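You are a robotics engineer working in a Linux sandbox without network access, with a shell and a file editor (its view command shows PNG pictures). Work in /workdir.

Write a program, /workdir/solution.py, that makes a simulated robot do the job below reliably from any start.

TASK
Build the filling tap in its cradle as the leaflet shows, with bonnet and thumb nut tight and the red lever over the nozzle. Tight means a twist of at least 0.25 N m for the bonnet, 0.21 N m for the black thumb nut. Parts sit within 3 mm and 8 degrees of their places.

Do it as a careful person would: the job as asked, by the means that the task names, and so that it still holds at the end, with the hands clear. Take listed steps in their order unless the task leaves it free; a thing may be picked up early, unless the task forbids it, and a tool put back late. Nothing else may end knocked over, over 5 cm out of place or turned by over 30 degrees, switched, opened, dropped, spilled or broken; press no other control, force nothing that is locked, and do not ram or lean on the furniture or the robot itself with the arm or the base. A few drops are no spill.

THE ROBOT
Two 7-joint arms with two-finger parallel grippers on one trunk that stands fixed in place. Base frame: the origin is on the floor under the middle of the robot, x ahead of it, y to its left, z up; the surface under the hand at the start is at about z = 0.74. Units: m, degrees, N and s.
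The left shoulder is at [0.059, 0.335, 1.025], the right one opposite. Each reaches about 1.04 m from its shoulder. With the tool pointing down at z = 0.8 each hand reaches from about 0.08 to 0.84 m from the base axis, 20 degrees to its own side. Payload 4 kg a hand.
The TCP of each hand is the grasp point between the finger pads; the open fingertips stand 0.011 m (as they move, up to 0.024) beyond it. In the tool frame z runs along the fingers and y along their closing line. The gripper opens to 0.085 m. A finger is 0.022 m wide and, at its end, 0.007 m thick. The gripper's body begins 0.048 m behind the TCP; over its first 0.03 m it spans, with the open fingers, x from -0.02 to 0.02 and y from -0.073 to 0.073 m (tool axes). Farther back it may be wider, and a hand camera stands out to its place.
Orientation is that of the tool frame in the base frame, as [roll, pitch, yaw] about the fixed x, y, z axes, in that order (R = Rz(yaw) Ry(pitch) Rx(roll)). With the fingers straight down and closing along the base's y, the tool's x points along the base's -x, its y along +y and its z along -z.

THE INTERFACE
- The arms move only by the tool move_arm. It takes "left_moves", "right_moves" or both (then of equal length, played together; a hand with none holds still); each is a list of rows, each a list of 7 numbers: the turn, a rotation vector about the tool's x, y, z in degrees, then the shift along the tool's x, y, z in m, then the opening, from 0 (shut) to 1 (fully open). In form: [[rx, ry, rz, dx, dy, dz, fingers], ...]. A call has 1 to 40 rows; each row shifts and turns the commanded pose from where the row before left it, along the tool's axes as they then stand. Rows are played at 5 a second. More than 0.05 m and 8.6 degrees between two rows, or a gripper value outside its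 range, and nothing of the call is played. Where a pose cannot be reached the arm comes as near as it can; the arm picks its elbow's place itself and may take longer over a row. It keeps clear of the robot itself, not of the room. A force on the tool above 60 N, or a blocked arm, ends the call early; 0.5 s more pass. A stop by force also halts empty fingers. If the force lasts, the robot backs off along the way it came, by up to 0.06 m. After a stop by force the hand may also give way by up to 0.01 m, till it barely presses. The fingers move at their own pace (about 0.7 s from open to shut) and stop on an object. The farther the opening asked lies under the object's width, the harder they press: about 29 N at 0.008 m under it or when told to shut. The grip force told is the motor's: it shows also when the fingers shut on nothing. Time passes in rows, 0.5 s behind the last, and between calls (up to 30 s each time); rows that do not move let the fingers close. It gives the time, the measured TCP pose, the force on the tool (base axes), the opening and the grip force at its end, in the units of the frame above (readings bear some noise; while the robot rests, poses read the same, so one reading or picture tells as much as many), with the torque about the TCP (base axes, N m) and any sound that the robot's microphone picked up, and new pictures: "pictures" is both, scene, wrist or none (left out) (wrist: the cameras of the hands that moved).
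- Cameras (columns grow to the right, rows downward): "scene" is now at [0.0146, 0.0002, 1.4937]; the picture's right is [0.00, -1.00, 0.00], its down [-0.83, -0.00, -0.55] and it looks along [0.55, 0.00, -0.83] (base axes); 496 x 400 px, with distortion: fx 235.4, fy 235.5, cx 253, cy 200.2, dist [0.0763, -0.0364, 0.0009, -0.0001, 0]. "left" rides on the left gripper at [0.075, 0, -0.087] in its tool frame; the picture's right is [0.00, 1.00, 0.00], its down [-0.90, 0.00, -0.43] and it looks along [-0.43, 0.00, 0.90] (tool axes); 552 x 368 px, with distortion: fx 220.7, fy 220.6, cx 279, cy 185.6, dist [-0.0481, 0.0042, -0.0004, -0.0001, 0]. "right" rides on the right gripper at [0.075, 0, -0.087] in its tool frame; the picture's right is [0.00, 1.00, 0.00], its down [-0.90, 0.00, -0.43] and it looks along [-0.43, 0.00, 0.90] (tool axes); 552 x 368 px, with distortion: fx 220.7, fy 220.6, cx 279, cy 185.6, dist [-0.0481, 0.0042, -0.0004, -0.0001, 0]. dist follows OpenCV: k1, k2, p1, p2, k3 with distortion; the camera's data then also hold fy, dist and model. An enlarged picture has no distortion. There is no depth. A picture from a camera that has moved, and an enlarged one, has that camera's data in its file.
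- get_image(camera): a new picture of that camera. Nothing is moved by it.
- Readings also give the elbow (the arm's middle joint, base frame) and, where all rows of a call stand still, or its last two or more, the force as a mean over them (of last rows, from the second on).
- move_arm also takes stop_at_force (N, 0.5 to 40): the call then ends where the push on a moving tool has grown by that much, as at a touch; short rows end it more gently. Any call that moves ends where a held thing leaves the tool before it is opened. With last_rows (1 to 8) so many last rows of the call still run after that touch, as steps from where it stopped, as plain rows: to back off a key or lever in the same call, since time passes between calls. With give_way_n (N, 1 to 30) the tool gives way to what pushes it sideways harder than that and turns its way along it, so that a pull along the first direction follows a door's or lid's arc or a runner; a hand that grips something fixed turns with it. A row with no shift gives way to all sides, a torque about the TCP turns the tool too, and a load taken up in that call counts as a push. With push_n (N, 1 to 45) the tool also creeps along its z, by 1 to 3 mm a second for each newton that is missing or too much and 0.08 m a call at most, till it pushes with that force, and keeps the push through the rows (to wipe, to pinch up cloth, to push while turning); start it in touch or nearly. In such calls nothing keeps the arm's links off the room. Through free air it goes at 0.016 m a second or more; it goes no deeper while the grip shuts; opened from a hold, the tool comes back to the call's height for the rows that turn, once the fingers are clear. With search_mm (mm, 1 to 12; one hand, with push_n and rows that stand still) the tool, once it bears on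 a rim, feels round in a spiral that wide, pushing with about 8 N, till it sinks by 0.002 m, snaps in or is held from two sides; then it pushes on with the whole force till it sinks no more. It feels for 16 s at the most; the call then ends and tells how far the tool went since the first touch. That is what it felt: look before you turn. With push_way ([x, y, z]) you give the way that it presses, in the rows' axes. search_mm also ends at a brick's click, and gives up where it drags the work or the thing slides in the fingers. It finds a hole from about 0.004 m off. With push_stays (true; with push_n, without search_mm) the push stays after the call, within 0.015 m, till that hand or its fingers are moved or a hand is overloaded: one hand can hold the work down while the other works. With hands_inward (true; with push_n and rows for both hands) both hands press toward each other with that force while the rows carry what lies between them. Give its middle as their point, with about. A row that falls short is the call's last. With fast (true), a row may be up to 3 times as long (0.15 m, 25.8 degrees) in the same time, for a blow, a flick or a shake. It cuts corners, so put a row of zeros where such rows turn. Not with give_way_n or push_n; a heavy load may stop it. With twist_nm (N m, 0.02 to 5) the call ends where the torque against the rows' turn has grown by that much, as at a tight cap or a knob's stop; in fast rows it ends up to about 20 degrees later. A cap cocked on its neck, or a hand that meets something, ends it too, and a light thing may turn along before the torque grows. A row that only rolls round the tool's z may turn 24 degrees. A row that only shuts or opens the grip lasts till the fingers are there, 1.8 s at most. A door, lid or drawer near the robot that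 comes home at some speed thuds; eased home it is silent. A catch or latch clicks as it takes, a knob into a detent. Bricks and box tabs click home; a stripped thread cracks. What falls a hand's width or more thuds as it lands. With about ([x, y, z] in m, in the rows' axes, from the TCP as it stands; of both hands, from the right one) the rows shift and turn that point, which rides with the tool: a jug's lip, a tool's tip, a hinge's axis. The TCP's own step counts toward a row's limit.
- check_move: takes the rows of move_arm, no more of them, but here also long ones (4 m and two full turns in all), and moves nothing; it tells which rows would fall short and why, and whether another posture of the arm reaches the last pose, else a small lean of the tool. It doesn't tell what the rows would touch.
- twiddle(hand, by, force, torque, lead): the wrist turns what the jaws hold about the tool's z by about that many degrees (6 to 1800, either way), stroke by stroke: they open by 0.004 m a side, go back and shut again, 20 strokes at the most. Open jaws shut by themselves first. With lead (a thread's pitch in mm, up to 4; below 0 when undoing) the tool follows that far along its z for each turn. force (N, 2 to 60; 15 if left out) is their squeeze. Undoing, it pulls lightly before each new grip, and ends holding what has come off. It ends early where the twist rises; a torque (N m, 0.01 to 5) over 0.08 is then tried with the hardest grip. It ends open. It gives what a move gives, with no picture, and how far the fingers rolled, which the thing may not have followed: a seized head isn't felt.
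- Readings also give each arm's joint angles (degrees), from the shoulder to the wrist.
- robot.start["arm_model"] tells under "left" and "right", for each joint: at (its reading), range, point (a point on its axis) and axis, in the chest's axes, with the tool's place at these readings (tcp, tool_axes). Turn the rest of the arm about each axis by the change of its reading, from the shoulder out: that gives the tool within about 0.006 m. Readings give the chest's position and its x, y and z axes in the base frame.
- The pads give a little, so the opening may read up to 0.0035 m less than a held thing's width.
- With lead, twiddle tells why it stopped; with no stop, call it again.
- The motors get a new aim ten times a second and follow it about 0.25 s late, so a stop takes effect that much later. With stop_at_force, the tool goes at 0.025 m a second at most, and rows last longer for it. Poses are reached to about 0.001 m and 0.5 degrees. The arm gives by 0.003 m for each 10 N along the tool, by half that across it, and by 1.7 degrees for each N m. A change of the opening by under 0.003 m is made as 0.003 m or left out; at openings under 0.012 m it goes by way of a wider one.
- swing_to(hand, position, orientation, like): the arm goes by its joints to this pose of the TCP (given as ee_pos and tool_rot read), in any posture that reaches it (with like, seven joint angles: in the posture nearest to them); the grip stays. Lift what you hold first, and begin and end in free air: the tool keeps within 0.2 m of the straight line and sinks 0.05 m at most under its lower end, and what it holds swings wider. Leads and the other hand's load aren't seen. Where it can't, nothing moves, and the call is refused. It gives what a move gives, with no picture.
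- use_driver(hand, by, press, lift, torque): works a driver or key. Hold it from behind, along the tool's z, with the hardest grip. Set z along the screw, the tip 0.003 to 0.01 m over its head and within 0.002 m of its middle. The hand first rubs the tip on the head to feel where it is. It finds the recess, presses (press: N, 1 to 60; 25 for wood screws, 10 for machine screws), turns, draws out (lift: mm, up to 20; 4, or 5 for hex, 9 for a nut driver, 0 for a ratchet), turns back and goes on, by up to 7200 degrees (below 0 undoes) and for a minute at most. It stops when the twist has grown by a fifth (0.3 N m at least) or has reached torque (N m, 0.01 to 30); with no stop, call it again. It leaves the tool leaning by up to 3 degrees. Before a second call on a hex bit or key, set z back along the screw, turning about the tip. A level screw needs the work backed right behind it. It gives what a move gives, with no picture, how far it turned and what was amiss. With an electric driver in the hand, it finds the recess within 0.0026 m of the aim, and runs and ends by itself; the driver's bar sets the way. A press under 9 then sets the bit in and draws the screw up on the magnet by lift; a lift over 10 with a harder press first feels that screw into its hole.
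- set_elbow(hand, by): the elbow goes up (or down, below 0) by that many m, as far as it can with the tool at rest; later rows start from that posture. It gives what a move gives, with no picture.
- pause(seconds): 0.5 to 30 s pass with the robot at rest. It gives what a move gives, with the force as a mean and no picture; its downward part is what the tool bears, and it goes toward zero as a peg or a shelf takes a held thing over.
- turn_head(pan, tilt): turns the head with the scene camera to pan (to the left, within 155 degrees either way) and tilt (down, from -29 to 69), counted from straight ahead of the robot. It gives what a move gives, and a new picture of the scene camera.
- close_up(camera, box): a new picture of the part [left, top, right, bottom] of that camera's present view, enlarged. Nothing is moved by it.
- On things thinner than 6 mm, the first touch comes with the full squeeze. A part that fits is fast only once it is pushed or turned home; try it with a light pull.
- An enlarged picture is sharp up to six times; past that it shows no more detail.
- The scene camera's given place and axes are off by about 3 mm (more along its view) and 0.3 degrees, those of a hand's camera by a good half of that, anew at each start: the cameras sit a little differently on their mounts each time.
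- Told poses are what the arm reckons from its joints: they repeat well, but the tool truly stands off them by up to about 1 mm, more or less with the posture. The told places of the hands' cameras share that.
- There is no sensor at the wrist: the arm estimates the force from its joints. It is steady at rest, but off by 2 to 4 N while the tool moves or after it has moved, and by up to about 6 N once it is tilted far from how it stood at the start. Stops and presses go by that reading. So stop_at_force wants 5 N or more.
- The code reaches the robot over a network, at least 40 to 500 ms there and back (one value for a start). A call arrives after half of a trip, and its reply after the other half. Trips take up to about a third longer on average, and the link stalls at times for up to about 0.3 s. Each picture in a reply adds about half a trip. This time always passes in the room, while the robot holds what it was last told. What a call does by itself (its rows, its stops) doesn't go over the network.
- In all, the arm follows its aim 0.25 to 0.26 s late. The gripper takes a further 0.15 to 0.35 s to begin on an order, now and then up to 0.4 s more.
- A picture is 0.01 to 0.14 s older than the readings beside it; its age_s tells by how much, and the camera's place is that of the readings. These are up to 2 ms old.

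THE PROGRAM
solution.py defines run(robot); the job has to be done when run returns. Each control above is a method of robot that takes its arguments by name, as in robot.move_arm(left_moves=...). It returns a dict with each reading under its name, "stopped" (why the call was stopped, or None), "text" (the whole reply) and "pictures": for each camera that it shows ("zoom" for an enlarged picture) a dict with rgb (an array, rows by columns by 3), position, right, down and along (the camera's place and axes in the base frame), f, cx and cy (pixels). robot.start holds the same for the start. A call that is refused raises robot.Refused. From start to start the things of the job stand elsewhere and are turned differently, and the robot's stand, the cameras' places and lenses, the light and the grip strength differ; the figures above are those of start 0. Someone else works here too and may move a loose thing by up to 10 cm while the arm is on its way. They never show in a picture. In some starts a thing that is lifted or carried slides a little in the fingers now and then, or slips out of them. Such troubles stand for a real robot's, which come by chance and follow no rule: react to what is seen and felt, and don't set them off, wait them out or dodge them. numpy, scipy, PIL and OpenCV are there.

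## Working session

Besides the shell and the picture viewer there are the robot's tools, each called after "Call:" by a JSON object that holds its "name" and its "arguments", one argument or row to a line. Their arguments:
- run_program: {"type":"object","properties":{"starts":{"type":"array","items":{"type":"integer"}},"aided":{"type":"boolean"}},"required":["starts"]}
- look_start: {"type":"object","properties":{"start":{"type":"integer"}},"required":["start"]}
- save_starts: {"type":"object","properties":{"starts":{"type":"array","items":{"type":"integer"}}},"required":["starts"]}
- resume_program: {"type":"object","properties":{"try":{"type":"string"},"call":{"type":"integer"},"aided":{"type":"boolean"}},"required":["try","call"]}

Start 0 reads:
clock: 0.0
left_ee_pos: [0.4894, 0.2359, 1.0089]
left_tool_rot: [180.0, 0.1, 180.0]
left_force: [0.0, 0.0, 0.0]
left_moment: [0.0, 0.0, 0.0]
left_finger_gap: 0.0853
left_grip_force: 0.1
left_joint angles: [-9.8, 23.0, -32.0, 88.4, 12.6, 72.1, 156.1]
left_elbow: [0.2179, 0.3638, 1.413]
right_ee_pos: [0.4765, -0.2611, 1.0738]
right_tool_rot: [179.9, 0.1, -179.9]
right_force: [0.0, 0.0, 0.0]
right_moment: [0.0, 0.0, 0.0]
right_finger_gap: 0.0853
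right_grip_force: 0.1
right_joint angles: [-35.5, 34.9, -80.1, 81.9, 34.3, 91.0, 138.3]
right_elbow: [0.246, -0.475, 1.3741]
chest position: [-0.0001, 0.0001, 1.0247]
chest axes: [[1.0, 0.0004, 0.0], [-0.0004, 1.0, 0.0], [0.0, 0.0, 1.0]]
head pan, tilt: [0.2, 56.4]
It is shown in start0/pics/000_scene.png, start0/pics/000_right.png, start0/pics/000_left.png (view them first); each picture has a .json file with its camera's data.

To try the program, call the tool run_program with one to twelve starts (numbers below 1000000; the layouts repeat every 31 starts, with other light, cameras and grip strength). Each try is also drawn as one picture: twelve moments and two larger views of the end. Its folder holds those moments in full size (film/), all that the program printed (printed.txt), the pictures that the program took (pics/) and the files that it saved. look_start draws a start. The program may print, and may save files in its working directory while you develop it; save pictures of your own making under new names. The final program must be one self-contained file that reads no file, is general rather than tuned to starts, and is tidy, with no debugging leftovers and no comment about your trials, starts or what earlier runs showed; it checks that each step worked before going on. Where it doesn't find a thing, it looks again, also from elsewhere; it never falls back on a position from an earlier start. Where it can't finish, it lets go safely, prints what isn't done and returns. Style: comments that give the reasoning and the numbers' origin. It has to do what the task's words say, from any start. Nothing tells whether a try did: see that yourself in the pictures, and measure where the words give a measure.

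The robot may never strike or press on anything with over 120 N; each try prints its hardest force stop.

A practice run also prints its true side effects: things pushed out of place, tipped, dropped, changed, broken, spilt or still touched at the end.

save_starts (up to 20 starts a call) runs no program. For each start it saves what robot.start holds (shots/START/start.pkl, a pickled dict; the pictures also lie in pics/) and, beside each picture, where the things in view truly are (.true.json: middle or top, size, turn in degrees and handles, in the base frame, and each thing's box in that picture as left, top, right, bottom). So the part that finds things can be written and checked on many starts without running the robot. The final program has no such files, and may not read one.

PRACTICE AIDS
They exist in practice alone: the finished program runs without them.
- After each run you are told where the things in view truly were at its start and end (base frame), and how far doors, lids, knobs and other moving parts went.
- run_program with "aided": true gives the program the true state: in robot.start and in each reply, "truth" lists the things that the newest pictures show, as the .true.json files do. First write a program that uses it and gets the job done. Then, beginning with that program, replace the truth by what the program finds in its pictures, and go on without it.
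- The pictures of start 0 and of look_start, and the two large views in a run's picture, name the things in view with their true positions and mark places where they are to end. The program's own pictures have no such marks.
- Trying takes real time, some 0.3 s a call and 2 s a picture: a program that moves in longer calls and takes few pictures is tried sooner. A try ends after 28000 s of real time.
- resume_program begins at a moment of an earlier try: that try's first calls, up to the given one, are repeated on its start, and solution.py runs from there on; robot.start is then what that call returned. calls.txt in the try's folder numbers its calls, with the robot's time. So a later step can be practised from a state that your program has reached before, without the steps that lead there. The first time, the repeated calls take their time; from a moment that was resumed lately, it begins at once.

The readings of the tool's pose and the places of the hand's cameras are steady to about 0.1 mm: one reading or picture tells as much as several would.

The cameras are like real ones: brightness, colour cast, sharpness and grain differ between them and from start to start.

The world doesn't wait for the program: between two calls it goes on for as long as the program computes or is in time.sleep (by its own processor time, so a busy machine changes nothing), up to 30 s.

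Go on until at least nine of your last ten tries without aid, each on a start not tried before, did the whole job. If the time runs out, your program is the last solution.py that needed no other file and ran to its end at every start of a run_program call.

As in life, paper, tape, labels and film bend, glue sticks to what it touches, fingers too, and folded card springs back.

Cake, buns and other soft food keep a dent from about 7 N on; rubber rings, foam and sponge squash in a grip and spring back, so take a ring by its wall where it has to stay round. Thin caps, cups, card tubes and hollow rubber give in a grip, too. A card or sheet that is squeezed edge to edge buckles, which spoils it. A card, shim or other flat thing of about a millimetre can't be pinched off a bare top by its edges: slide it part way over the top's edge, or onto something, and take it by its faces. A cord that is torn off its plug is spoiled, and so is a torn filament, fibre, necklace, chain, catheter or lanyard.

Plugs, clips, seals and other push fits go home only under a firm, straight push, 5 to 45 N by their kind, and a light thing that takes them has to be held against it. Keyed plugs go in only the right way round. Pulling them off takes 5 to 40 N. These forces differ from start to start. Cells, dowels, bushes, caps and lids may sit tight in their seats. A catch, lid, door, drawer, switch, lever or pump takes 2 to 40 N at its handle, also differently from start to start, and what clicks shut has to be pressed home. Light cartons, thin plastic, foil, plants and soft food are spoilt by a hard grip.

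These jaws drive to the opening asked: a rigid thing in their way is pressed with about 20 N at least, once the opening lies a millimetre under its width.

```bash
cd /workdir; ls -laR . | head -50; cat start0/pics/*.json; nproc; python3 -c "import numpy, scipy, cv2, PIL; print(numpy.__version__, scipy.__version__, cv2.__version__, PIL.__version__)"
```

```text
.:
total 16
drwxr-xr-x  4 agent agent 4096 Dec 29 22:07 .
drwxr-xr-x 22 root  root  4096 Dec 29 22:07 ..
drwxr-xr-x  2 agent agent 4096 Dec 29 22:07 pics
drwxr-xr-x  3 agent agent 4096 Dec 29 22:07 start0

./pics:
total 8
drwxr-xr-x 2 agent agent 4096 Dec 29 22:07 .
drwxr-xr-x 4 agent agent 4096 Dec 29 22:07 ..

./start0:
total 12
drwxr-xr-x 3 agent agent 4096 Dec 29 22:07 .
drwxr-xr-x 4 agent agent 4096 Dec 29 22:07 ..
drwxr-xr-x 2 agent agent 4096 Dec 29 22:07 pics

./start0/pics:
total 832
drwxr-xr-x 2 agent agent   4096 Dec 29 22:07 .
drwxr-xr-x 3 agent agent   4096 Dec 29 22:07 ..
-rw-r--r-- 1 agent agent    276 Jan  1  1970 000_left.json
-rw-r--r-- 1 agent agent 240690 Jan  1  1970 000_left.png
-rw-r--r-- 1 agent agent    275 Jan  1  1970 000_right.json
-rw-r--r-- 1 agent agent 263130 Jan  1  1970 000_right.png
-rw-r--r-- 1 agent agent    274 Jan  1  1970 000_scene.json
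-rw-r--r-- 1 agent agent 323009 Jan  1  1970 000_scene.png
{"position": [0.4144, 0.2359, 1.0964], "right": [0.0005, 1.0, -0.0024], "down": [0.9012, 0.0006, 0.4334], "along": [0.4334, -0.0024, -0.9012], "f": 220.7, "cx": 279.0, "cy": 185.6, "fy": 220.6, "dist": [-0.0481, 0.0042, -0.0004, -0.0001, 0], "model": "radial", "age_s": 0.019}{"position": [0.4015, -0.2616, 1.1613], "right": [-0.0016, 1.0, -0.0009], "down": [0.9013, 0.0018, 0.4331], "along": [0.4331, -0.0, -0.9013], "f": 220.7, "cx": 279.0, "cy": 185.6, "fy": 220.6, "dist": [-0.0481, 0.0042, -0.0004, -0.0001, 0], "model": "radial", "age_s": 0.037}{"position": [0.0146, 0.0002, 1.4937], "right": [0.0037, -1.0, 0.0], "down": [-0.8328, -0.0031, -0.5536], "along": [0.5536, 0.0021, -0.8328], "f": 235.4, "cx": 253.0, "cy": 200.2, "fy": 235.5, "dist": [0.0763, -0.0364, 0.0009, -0.0001, 0], "model": "radial", "age_s": 0.023}2
2.3.5 1.16.1 4.12.0 12.3.0
```

View /workdir/start0/pics/000_scene.png

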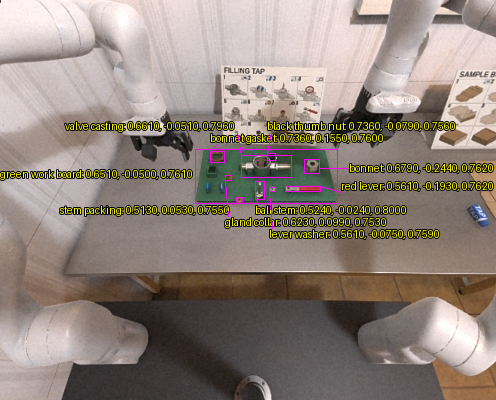

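View /workdir/start0/pics/000_right.png

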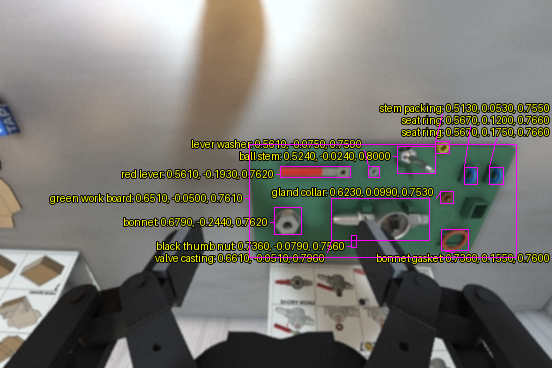

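View /workdir/start0/pics/000_left.png

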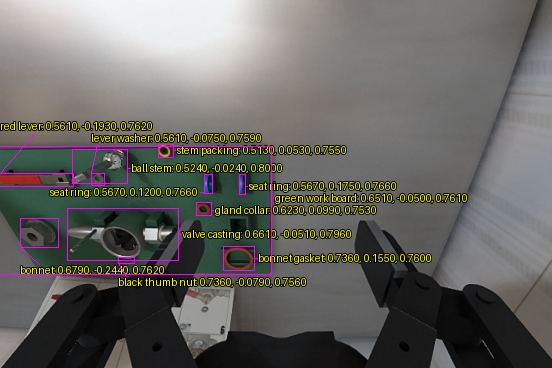

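Call:
{"name": "save_starts", "arguments": {
  "starts": [0,1,2,3,4,5,6,7,8,9,10,11]
}}

```text
shots/0: start.pkl, pics/000_scene.true.json, pics/000_right.true.json, pics/000_left.true.json
shots/1: start.pkl, pics/000_scene.true.json, pics/000_right.true.json, pics/000_left.true.json
shots/2: start.pkl, pics/000_scene.true.json, pics/000_right.true.json, pics/000_left.true.json
shots/3: start.pkl, pics/000_scene.true.json, pics/000_right.true.json, pics/000_left.true.json
shots/4: start.pkl, pics/000_scene.true.json, pics/000_right.true.json, pics/000_left.true.json
shots/5: start.pkl, pics/000_scene.true.json, pics/000_right.true.json, pics/000_left.true.json
shots/6: start.pkl, pics/000_scene.true.json, pics/000_right.true.json, pics/000_left.true.json
shots/7: start.pkl, pics/000_scene.true.json, pics/000_right.true.json, pics/000_left.true.json
shots/8: start.pkl, pics/000_scene.true.json, pics/000_right.true.json, pics/000_left.true.json
shots/9: start.pkl, pics/000_scene.true.json, pics/000_right.true.json, pics/000_left.true.json
shots/10: start.pkl, pics/000_scene.true.json, pics/000_right.true.json, pics/000_left.true.json
shots/11: start.pkl, pics/000_scene.true.json, pics/000_right.true.json, pics/000_left.true.json
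```

```bash
cd /workdir; cat > solution.py <<'EOF'
import numpy as np, pickle
from PIL import Image
def run(robot):
    s=robot.start
    for k,v in s.items():
        if k not in('pictures',): print(k, ':', v)
    def sv(r,name):
        for k,p in r['pictures'].items():
            Image.fromarray(p['rgb']).save(f'{name}_{k}.png'); print(name,k,{a:b for a,b in p.items() if a!='rgb'})
    sv(robot.close_up(camera='scene',box=[215,60,335,150]),'leaf')
    sv(robot.close_up(camera='scene',box=[215,60,275,105]),'leaf1')
    sv(robot.close_up(camera='scene',box=[190,130,345,215]),'board')
    r=robot.close_up(camera='right',box=[240,130,520,270]);sv(r,'boardr')
    print(r['text'])
EOF
```

```text
(no output)
```

Call:
{"name": "run_program", "arguments": {
  "starts": [0],
  "aided": true
}}

```text
start 0: the program ran to its end; ended at 2 s after 4 calls; force stops 0; side effects: none; picture: runs/002_start0/film.png
truly, at the start (base frame, m): seat ring middle [0.567, 0.175, 0.766], turned -90.0 degrees; seat ring middle [0.567, 0.12, 0.766], turned -90.0 degrees; ball stem middle [0.524, -0.024, 0.8], turned -154.0 degrees; bonnet gasket middle [0.736, 0.155, 0.76], turned -90.0 degrees; stem packing middle [0.513, 0.053, 0.755], turned 12.0 degrees; gland collar middle [0.623, 0.099, 0.753], turned -84.0 degrees; lever washer middle [0.561, -0.075, 0.759], turned -90.0 degrees; red lever middle [0.561, -0.193, 0.762], turned -90.0 degrees; bonnet middle [0.679, -0.244, 0.762], turned -115.0 degrees; black thumb nut middle [0.736, -0.079, 0.756], turned 124.0 degrees; valve casting middle [0.661, -0.051, 0.796], turned -90.0 degrees; green work board middle [0.651, -0.05, 0.761], turned -90.0 degrees
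truly, at the end (base frame, m): seat ring middle [0.567, 0.175, 0.766], turned -90.0 degrees; seat ring middle [0.567, 0.12, 0.766], turned -90.0 degrees; ball stem middle [0.524, -0.024, 0.8], turned -154.0 degrees; bonnet gasket middle [0.736, 0.155, 0.76], turned -90.0 degrees; stem packing middle [0.513, 0.053, 0.755], turned 12.0 degrees; gland collar middle [0.623, 0.099, 0.753], turned -84.0 degrees; lever washer middle [0.561, -0.075, 0.759], turned -90.0 degrees; red lever middle [0.561, -0.193, 0.762], turned -90.0 degrees; bonnet middle [0.679, -0.244, 0.762], turned -115.0 degrees; black thumb nut middle [0.736, -0.079, 0.756], turned 124.0 degrees; valve casting middle [0.661, -0.051, 0.796], turned -90.0 degrees; green work board middle [0.651, -0.05, 0.761], turned -90.0 degrees
 'range': [[-175.0, 175.0], [-126.0, 126.0], [-175.0, 175.0], [2.0, 145.0], [-175.0, 175.0], [-117.0, 117.0], [-175.0, 175.0]], 'point': [[0.06, 0.33, -0.1284], [0.0591, 0.3353, 0.0], [0.1391, 0.3556, 0.1936], [0.218, 0.3637, 0.3886], [0.3971, 0.2772, 0.326], [0.4891, 0.236, 0.2935], [0.4893, 0.2358, 0.1261]], 'axis': [[0.0, 0.0, -1.0], [-0.1703, 0.9854, 0.0], [0.3853, 0.0666, 0.9204], [0.336, 0.9188, -0.2072], [0.8696, -0.3872, -0.3065], [0.4068, 0.9135, 0.0001], [0.0015, -0.0005, -1.0]], 'slides': [False, False, False, False, False, False, False], 'tcp': [0.4895, 0.2357, -0.016], 'tool_axes': [[-1.0, 0.001, -0.0015], [0.001, 1.0, -0.0005], [0.0015, -0.0005, -1.0]]}, 'right': {'at': [-35.49, 34.86, -80.14, 81.91, 34.28, 90.97, 138.25], 'range': [[-175.0, 175.0], [-126.0, 126.0], [-175.0, 175.0], [2.0, 145.0], [-175.0, 175.0], [-117.0, 117.0], [-175.0, 175.0]], 'point': [[0.06, -0.33, -0.1284], [0.0569, -0.3344, 0.0], [0.1511, -0.4094, 0.1726], [0.2454, -0.4753, 0.3489], [0.3972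, -0.3324, 0.3563], [0.476, -0.2617, 0.3583], [0.4761, -0.2614, 0.1908]], 'axis': [[0.0, 0.0, 1.0], [0.5805, 0.8142, 0.0], [-0.4654, 0.3318, -0.8206], [-0.5588, 0.6088, 0.5631], [-0.7451, -0.6668, -0.0186], [-0.6669, 0.7452, 0.0], [-0.0013, -0.0011, 1.0]], 'slides': [False, False, False, False, False, False, False], 'tcp': [0.4762, -0.2612, 0.0488], 'tool_axes': [[-1.0, -0.0014, -0.0013], [-0.0014, 1.0, 0.0011], [0.0013, 0.0011, -1.0]]}}
leaf zoom {'position': array([1.4600e-02, 2.0000e-04, 1.4937e+00]), 'right': array([ 0.0033, -1.    ,  0.    ]), 'down': array([-0.8327, -0.0027, -0.5536]), 'along': array([ 0.5536,  0.0018, -0.8328]), 'f': 981.8, 'cx': 157.6, 'cy': 587.0, 'age_s': 0.03}
leaf1 zoom {'position': array([1.4600e-02, 2.0000e-04, 1.4937e+00]), 'right': array([ 0.0033, -1.    ,  0.    ]), 'down': array([-0.8328, -0.0028, -0.5536]), 'along': array([ 0.5536,  0.0018, -0.8328]), 'f': 1968.9, 'cx': 314.1, 'cy': 1164.4, 'age_s': 0.041}
board zoom {'position': array([1.4600e-02, 2.0000e-04, 1.4937e+00]), 'right': array([ 0.0033, -1.    ,  0.    ]), 'down': array([-0.8328, -0.0028, -0.5536]), 'along': array([ 0.5536,  0.0018, -0.8328]), 'f': 760.0, 'cx': 202.1, 'cy': 285.7, 'age_s': 0.038}
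boardr zoom {'position': array([ 0.4015, -0.2615,  1.1613]), 'right': array([-1.6e-03,  1.0e+00, -9.0e-04]), 'down': array([0.9013, 0.0018, 0.4332]), 'along': array([ 0.4332, -0.    , -0.9013]), 'f': 410.3, 'cx': 73.0, 'cy': 156.9, 'age_s': 0.048}
1.86 times; it has an f, cx and cy of its own
```

```bash
cd /workdir; ls -R runs | head -50; cat shots/0/pics/000_scene.true.json; echo; head -c 3500 runs/002_start0/printed.txt
```

```text
runs:
002_start0

runs/002_start0:
board_zoom.png
boardr_zoom.png
calls.txt
film
film.png
leaf1_zoom.png
leaf_zoom.png
pics
printed.txt
solution.py

runs/002_start0/film:
00_0s.png
01_0s.png
02_0s.png
03_0s.png
04_0s.png
05_0s.png
06_2s.png
07_2s.png
08_2s.png
09_2s.png
10_2s.png
11_2s.png

runs/002_start0/pics:
000_left.json
000_left.png
000_right.json
000_right.png
000_scene.json
000_scene.png
001_zoom.json
001_zoom.png
002_zoom.json
002_zoom.png
003_zoom.json
003_zoom.png
004_zoom.json
004_zoom.png
{"time_s": 0.0, "things": [{"name": "seat ring", "centre": [0.567, 0.175, 0.766], "size": [0.005, 0.032, 0.032], "yaw": -90.0, "tilt": 3, "foot_top_z": [0.749, 0.783]}, {"name": "seat ring", "centre": [0.567, 0.12, 0.766], "size": [0.005, 0.032, 0.032], "yaw": -90.0, "tilt": 3, "foot_top_z": [0.749, 0.783]}, {"name": "ball stem", "centre": [0.524, -0.024, 0.8], "size": [0.027, 0.034, 0.101], "yaw": -154.0, "tilt": 0, "foot_top_z": [0.75, 0.851], "box": [255, 181, 264, 199]}, {"name": "bonnet gasket", "centre": [0.736, 0.155, 0.76], "size": [0.06, 0.06, 0.004], "yaw": -90.0, "tilt": 0, "foot_top_z": [0.758, 0.762], "box": [210, 151, 224, 162]}, {"name": "stem packing", "centre": [0.513, 0.053, 0.755], "size": [0.02, 0.02, 0.01], "yaw": 12.0, "tilt": 0, "foot_top_z": [0.75, 0.76], "box": [236, 197, 242, 203]}, {"name": "gland collar", "centre":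 [0.623, 0.099, 0.753], "size": [0.026, 0.026, 0.007], "yaw": -84.0, "tilt": 0, "foot_top_z": [0.75, 0.757], "box": [225, 175, 231, 180]}, {"name": "lever washer", "centre": [0.561, -0.075, 0.759], "size": [0.022, 0.022, 0.003], "yaw": -90.0, "tilt": 0, "foot_top_z": [0.758, 0.761], "box": [269, 187, 275, 191]}, {"name": "red lever", "centre": [0.561, -0.193, 0.762], "size": [0.134, 0.022, 0.008], "yaw": -90.0, "tilt": 0, "foot_top_z": [0.758, 0.766], "box": [285, 186, 320, 191]}, {"name": "bonnet", "centre": [0.679, -0.244, 0.762], "size": [0.06, 0.06, 0.025], "yaw": -115.0, "tilt": 0, "foot_top_z": [0.75, 0.775], "box": [304, 159, 319, 173]}, {"name": "black thumb nut", "centre": [0.736, -0.079, 0.756], "size": [0.03, 0.03, 0.013], "yaw": 124.0, "tilt": 0, "foot_top_z": [0.75, 0.763], "box": [267, 153, 275, 160]}, {"name": "valve casting", "centre": [0.661, -0.051, 0.796], "size": [0.198, 0.07, 0.093], "yaw": -90.0, "tilt": 0, "foot_top_z": [0.75, 0.843], "box": [241, 155, 291, 177]}, {"name": "green work board", "centre": [0.651, -0.05, 0.761], "size": [0.54, 0.28, 0.042], "yaw": -90.0, "tilt": 0, "foot_top_z": [0.74, 0.782], "box": [195, 149, 337, 203]}]}
stopped : None
text : clock: 0.0
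left_ee_pos: [0.4894, 0.2359, 1.0089]
left_tool_rot: [180.0, 0.1, 180.0]
left_force: [0.0, 0.0, 0.0]
left_moment: [0.0, 0.0, 0.0]
left_finger_gap: 0.0853
left_grip_force: 0.1
left_joint angles: [-9.8, 23.0, -32.0, 88.4, 12.6, 72.1, 156.1]
left_elbow: [0.2179, 0.3638, 1.413]
right_ee_pos: [0.4765, -0.2611, 1.0738]
right_tool_rot: [179.9, 0.1, -179.9]
right_force: [0.0, 0.0, 0.0]
right_moment: [0.0, 0.0, 0.0]
right_finger_gap: 0.0853
right_grip_force: 0.1
right_joint angles: [-35.5, 34.9, -80.1, 81.9, 34.3, 91.0, 138.3]
right_elbow: [0.246, -0.475, 1.3741]
chest position: [-0.0001, 0.0001, 1.0247]
chest axes: [[1.0, 0.0004, 0.0], [-0.0004, 1.0, 0.0], [0.0, 0.0, 1.0]]
head pan, tilt: [0.2, 56.4]
clock : 0.0
left_ee_pos : [0.4894, 0.2359, 1.0089]
left_tool_rot : [180.0, 0.1, 180.0]
left_force : [0.0, 0.0, 0.0]
left_moment : [0.0, 0.0, 0.0]
left_finger_gap : 0.0853
left_grip_force : 0.1
left_joint angles : [-9.8, 23.0, -32.0, 88.4, 12.6, 72.1, 156.1]
left_elbow : [0.2179, 0.3638, 1.413]
right_ee_pos : [0.4765, -0.2611, 1.0738]
right_tool_rot : [179.9, 0.1, -179.9]
right_force : [0.0, 0.0, 0.0]
right_moment : [0.0, 0.0, 0.0]
right_finger_gap : 0.0853
right_grip_force : 0.1
right_joint angles : [-35.5, 34.9, -80.1, 81.9, 34.3, 91.0, 138.3]
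right_elbow : [0.246, -0.475, 1.3741]
chest position : [-0.0001, 0.0001, 1.0247]
chest axes : [[1.0, 0.0004, 0.0], [-0.0004, 1.0, 0.0], [0.0, 0.0, 1.0]]
head pan, tilt : [0.2, 56.4]
truth : [{'name': 'seat ring', 'centre': [0.567, 0.175, 0.766], 'size': [0.005, 0.032, 0.032], 'yaw': -90.0, 'tilt': 3, 'foot_top_z': [0.749, 0.783]}, {'name': 'seat ring', 'centre': [0.567, 0.12, 0.766], 'size': [0.005, 0.032, 0.032], 'yaw': -90.0, 'tilt': 3, 'foot_top_z': [0.749, 0.783]}, {'name': 'ball stem', 'centre': [0.524, -0.024, 0.8], 'size': [0.027, 0.034, 0.101], 'yaw': -154.0, 'tilt': 0, 'foot_top_z': [0.75, 0.851]}, {'name': 'bonnet gasket', 'centre': [0.736, 0.155, 0.76], 'size': [0.06, 0.06, 0.004], 'yaw': -90.0, 'tilt': 0, 'foot_top_z': [0.758, 0.762]}, {'name': 'stem packing', 'centre': [0.513, 0.053, 0.755], 'size': [0.02, 0.02, 0.01], 'yaw': 12.0, 'tilt': 0, 'foot_top_z': [0.75, 0.76]}, {'name': 'gland collar', 'centre': [0.623, 0.099, 0.753], 'size': [0.026, 0.026, 0.007], 'yaw': -84.0, 'tilt': 0, 'foot_top_z': [0.75, 0.757]}, {'name': 'lever washer', 'centre': [0.561, -0.075, 0.759], 'size': [0.022, 0.022, 0.003], 'yaw': -90.0, 'tilt': 0, 'foot_top_z': [0.758, 0.761]}, {'name': 'red lever', 'centre': [0.561, -0.193, 0.762], 'size': [0.134, 0.022, 0.008], 'yaw': -90.0, 'tilt': 0, 'foot_top_z': [0.758, 0.766]}, {'name': 'bonnet', 'centre': [0.679, -0.244, 0.762], 'size': [0.06, 0.06, 0.025], 'yaw': -115.0, 'tilt': 0, 'foot_top_z': [0.75, 0.775]}, {'name': 'black thumb nut', 'centre': [0.736, -0.079, 0.756], 'size': [0.03, 0.03, 0.013], 'yaw': 124.0, 'tilt': 0, 'foot_top_z': [0.75, 0.763]}, {'name': 'valve casting', 'centre': [0.661, -0.051, 0.796], 'size': [0.198, 0.07, 0.093], 'yaw': -90.0, 'tilt': 0, 'foot_top_z': [0.75, 0.843]}, {'name': 'green work board', 'centre': [0.651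, -0.05, 0.761], 'size': [0.54, 0.28, 0.042], 'yaw': -90.0, 'tilt': 0, 'foot_top_z': [0.74, 0.782]}]
arm_model : {'left': {'at': [-9.81, 23.02, -31.99, 88.44, 12.58, 72.06, 156.06], 'range': [[-175.0, 175.0], [-126.0, 126.0], [-175.0, 175.0], [2.0, 145.0], [-175.0, 175.0], [-117.0, 117.0], [-175.0, 175.0]], 'point': [[0.06, 0.33, -0.1284], [0.0591, 0.3353, 0.0], [0.1391, 0.3556, 0.1936], [0.218, 0.3637, 0.3
```

View /workdir/runs/002_start0/leaf_zoom.png

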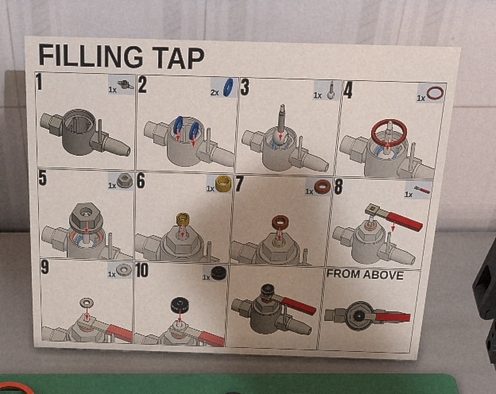

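View /workdir/runs/002_start0/board_zoom.png

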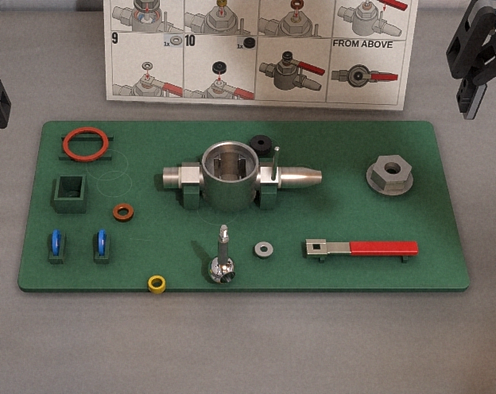

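View /workdir/runs/002_start0/film.png

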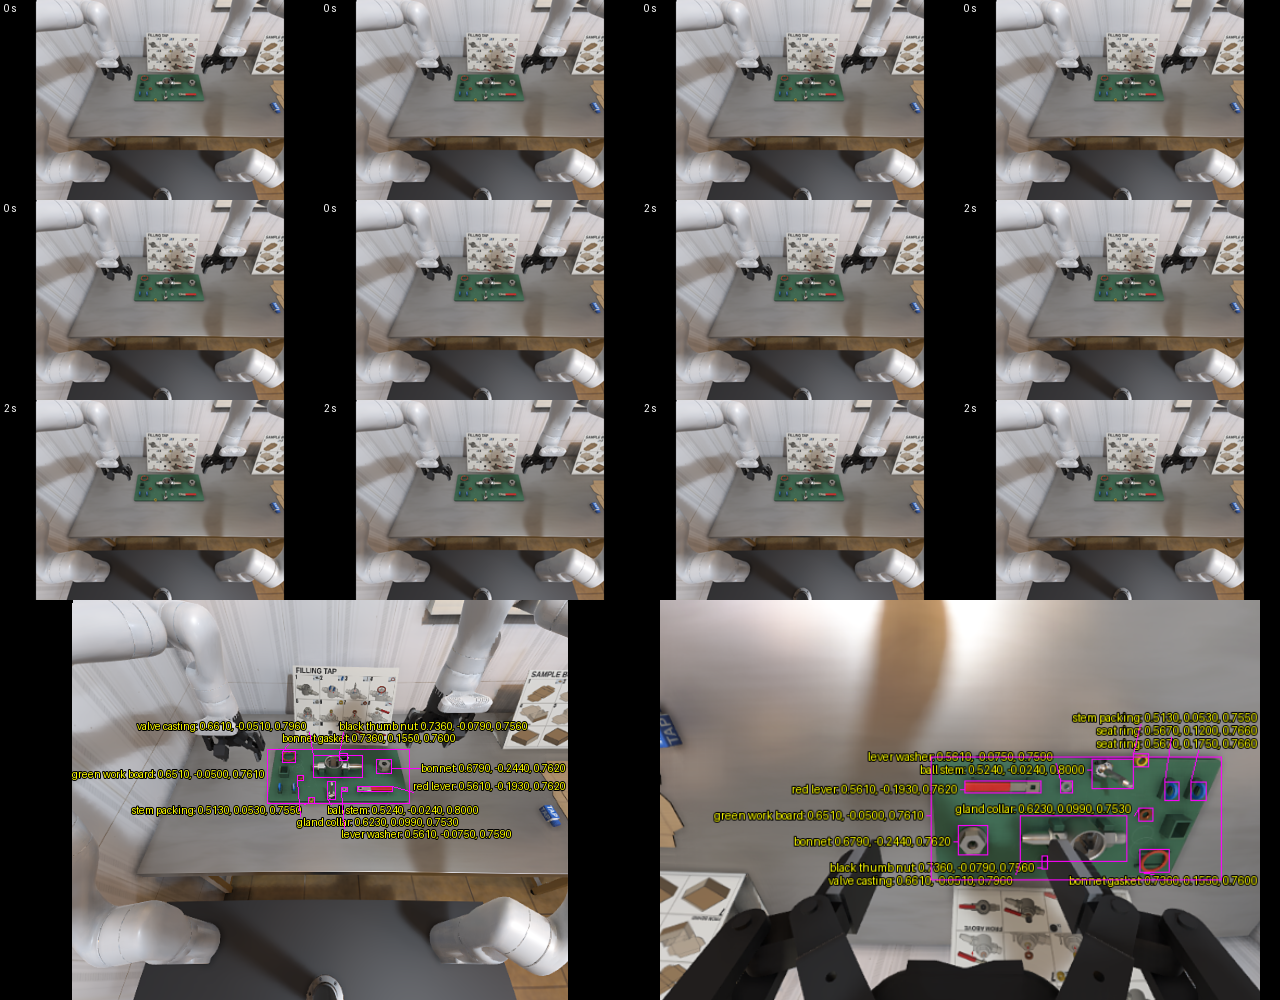

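```bash
cd /workdir; cat > lay.py <<'EOF'
import json,sys,numpy as np,glob,pickle
for s in sys.argv[1:]:
    th={}
    for c in('scene','left','right'):
        for t in json.load(open(f'shots/{s}/pics/000_{c}.true.json'))['things']:
            th[(t['name'],tuple(t['centre']))]=t
    th=list(th.values())
    b=[t for t in th if t['name']=='green work board'][0]
    a=np.radians(b['yaw']);R=np.array([[np.cos(a),-np.sin(a)],[np.sin(a),np.cos(a)]])
    st=pickle.load(open(f'shots/{s}/start.pkl','rb'))
    print('start',s,'board',b['centre'],b['yaw'],b['size'],b['foot_top_z'],'chest',st['chest position'],st['head pan, tilt'],st['left_ee_pos'],st['right_ee_pos'])
    for t in sorted(th,key=lambda t:t['name']):
        if t is b: continue
        d=R.T@(np.array(t['centre'][:2])-b['centre'][:2])
        print('   %-16s'%t['name'],np.round(d*1000),round((t['yaw']-b['yaw']+180)%360-180),t['tilt'],t['size'],np.round((np.array(t['foot_top_z'])-b['foot_top_z'][0])*1000))
EOF
python3 lay.py 0 1 2 3 4 5 6 7 8 9 10 11
python3 - <<'EOF'
from PIL import Image
im=Image.new('RGB',(496*4,400*3))
for s in range(12):
    im.paste(Image.open(f'/workdir/shots/{s}/pics/000_scene.png'),(496*(s%4),400*(s//4)))
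im.save('/tmp/m.png')
EOF
```

```text
start 0 board [0.651, -0.05, 0.761] -90.0 [0.54, 0.28, 0.042] [0.74, 0.782] chest [-0.0001, 0.0001, 1.0247] [0.2, 56.4] [0.4894, 0.2359, 1.0089] [0.4765, -0.2611, 1.0738]
   ball stem        [ -26. -127.] -64 0 [0.027, 0.034, 0.101] [ 10. 111.]
   black thumb nut  [29. 85.] -146 0 [0.03, 0.03, 0.013] [10. 23.]
   bonnet           [194.  28.] -25 0 [0.06, 0.06, 0.025] [10. 35.]
   bonnet gasket    [-205.   85.] 0 0 [0.06, 0.06, 0.004] [18. 22.]
   gland collar     [-149.  -28.] 6 0 [0.026, 0.026, 0.007] [10. 17.]
   lever washer     [ 25. -90.] 0 0 [0.022, 0.022, 0.003] [18. 21.]
   red lever        [143. -90.] 0 0 [0.134, 0.022, 0.008] [18. 26.]
   seat ring        [-225.  -84.] 0 3 [0.005, 0.032, 0.032] [ 9. 43.]
   seat ring        [-170.  -84.] 0 3 [0.005, 0.032, 0.032] [ 9. 43.]
   stem packing     [-103. -138.] 102 0 [0.02, 0.02, 0.01] [10. 20.]
   valve casting    [ 1. 10.] 0 0 [0.198, 0.07, 0.093] [ 10. 103.]Traceback (most recent call last):
  File "/workdir/lay.py", line 8, in <module>
    b=[t for t in th if t['name']=='green work board'][0]
      ~~~~~~~~~~~~~~~~~~~~~~~~~~~~~~~~~~~~~~~~~~~~~~~~^^^
IndexError: list index out of range
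```

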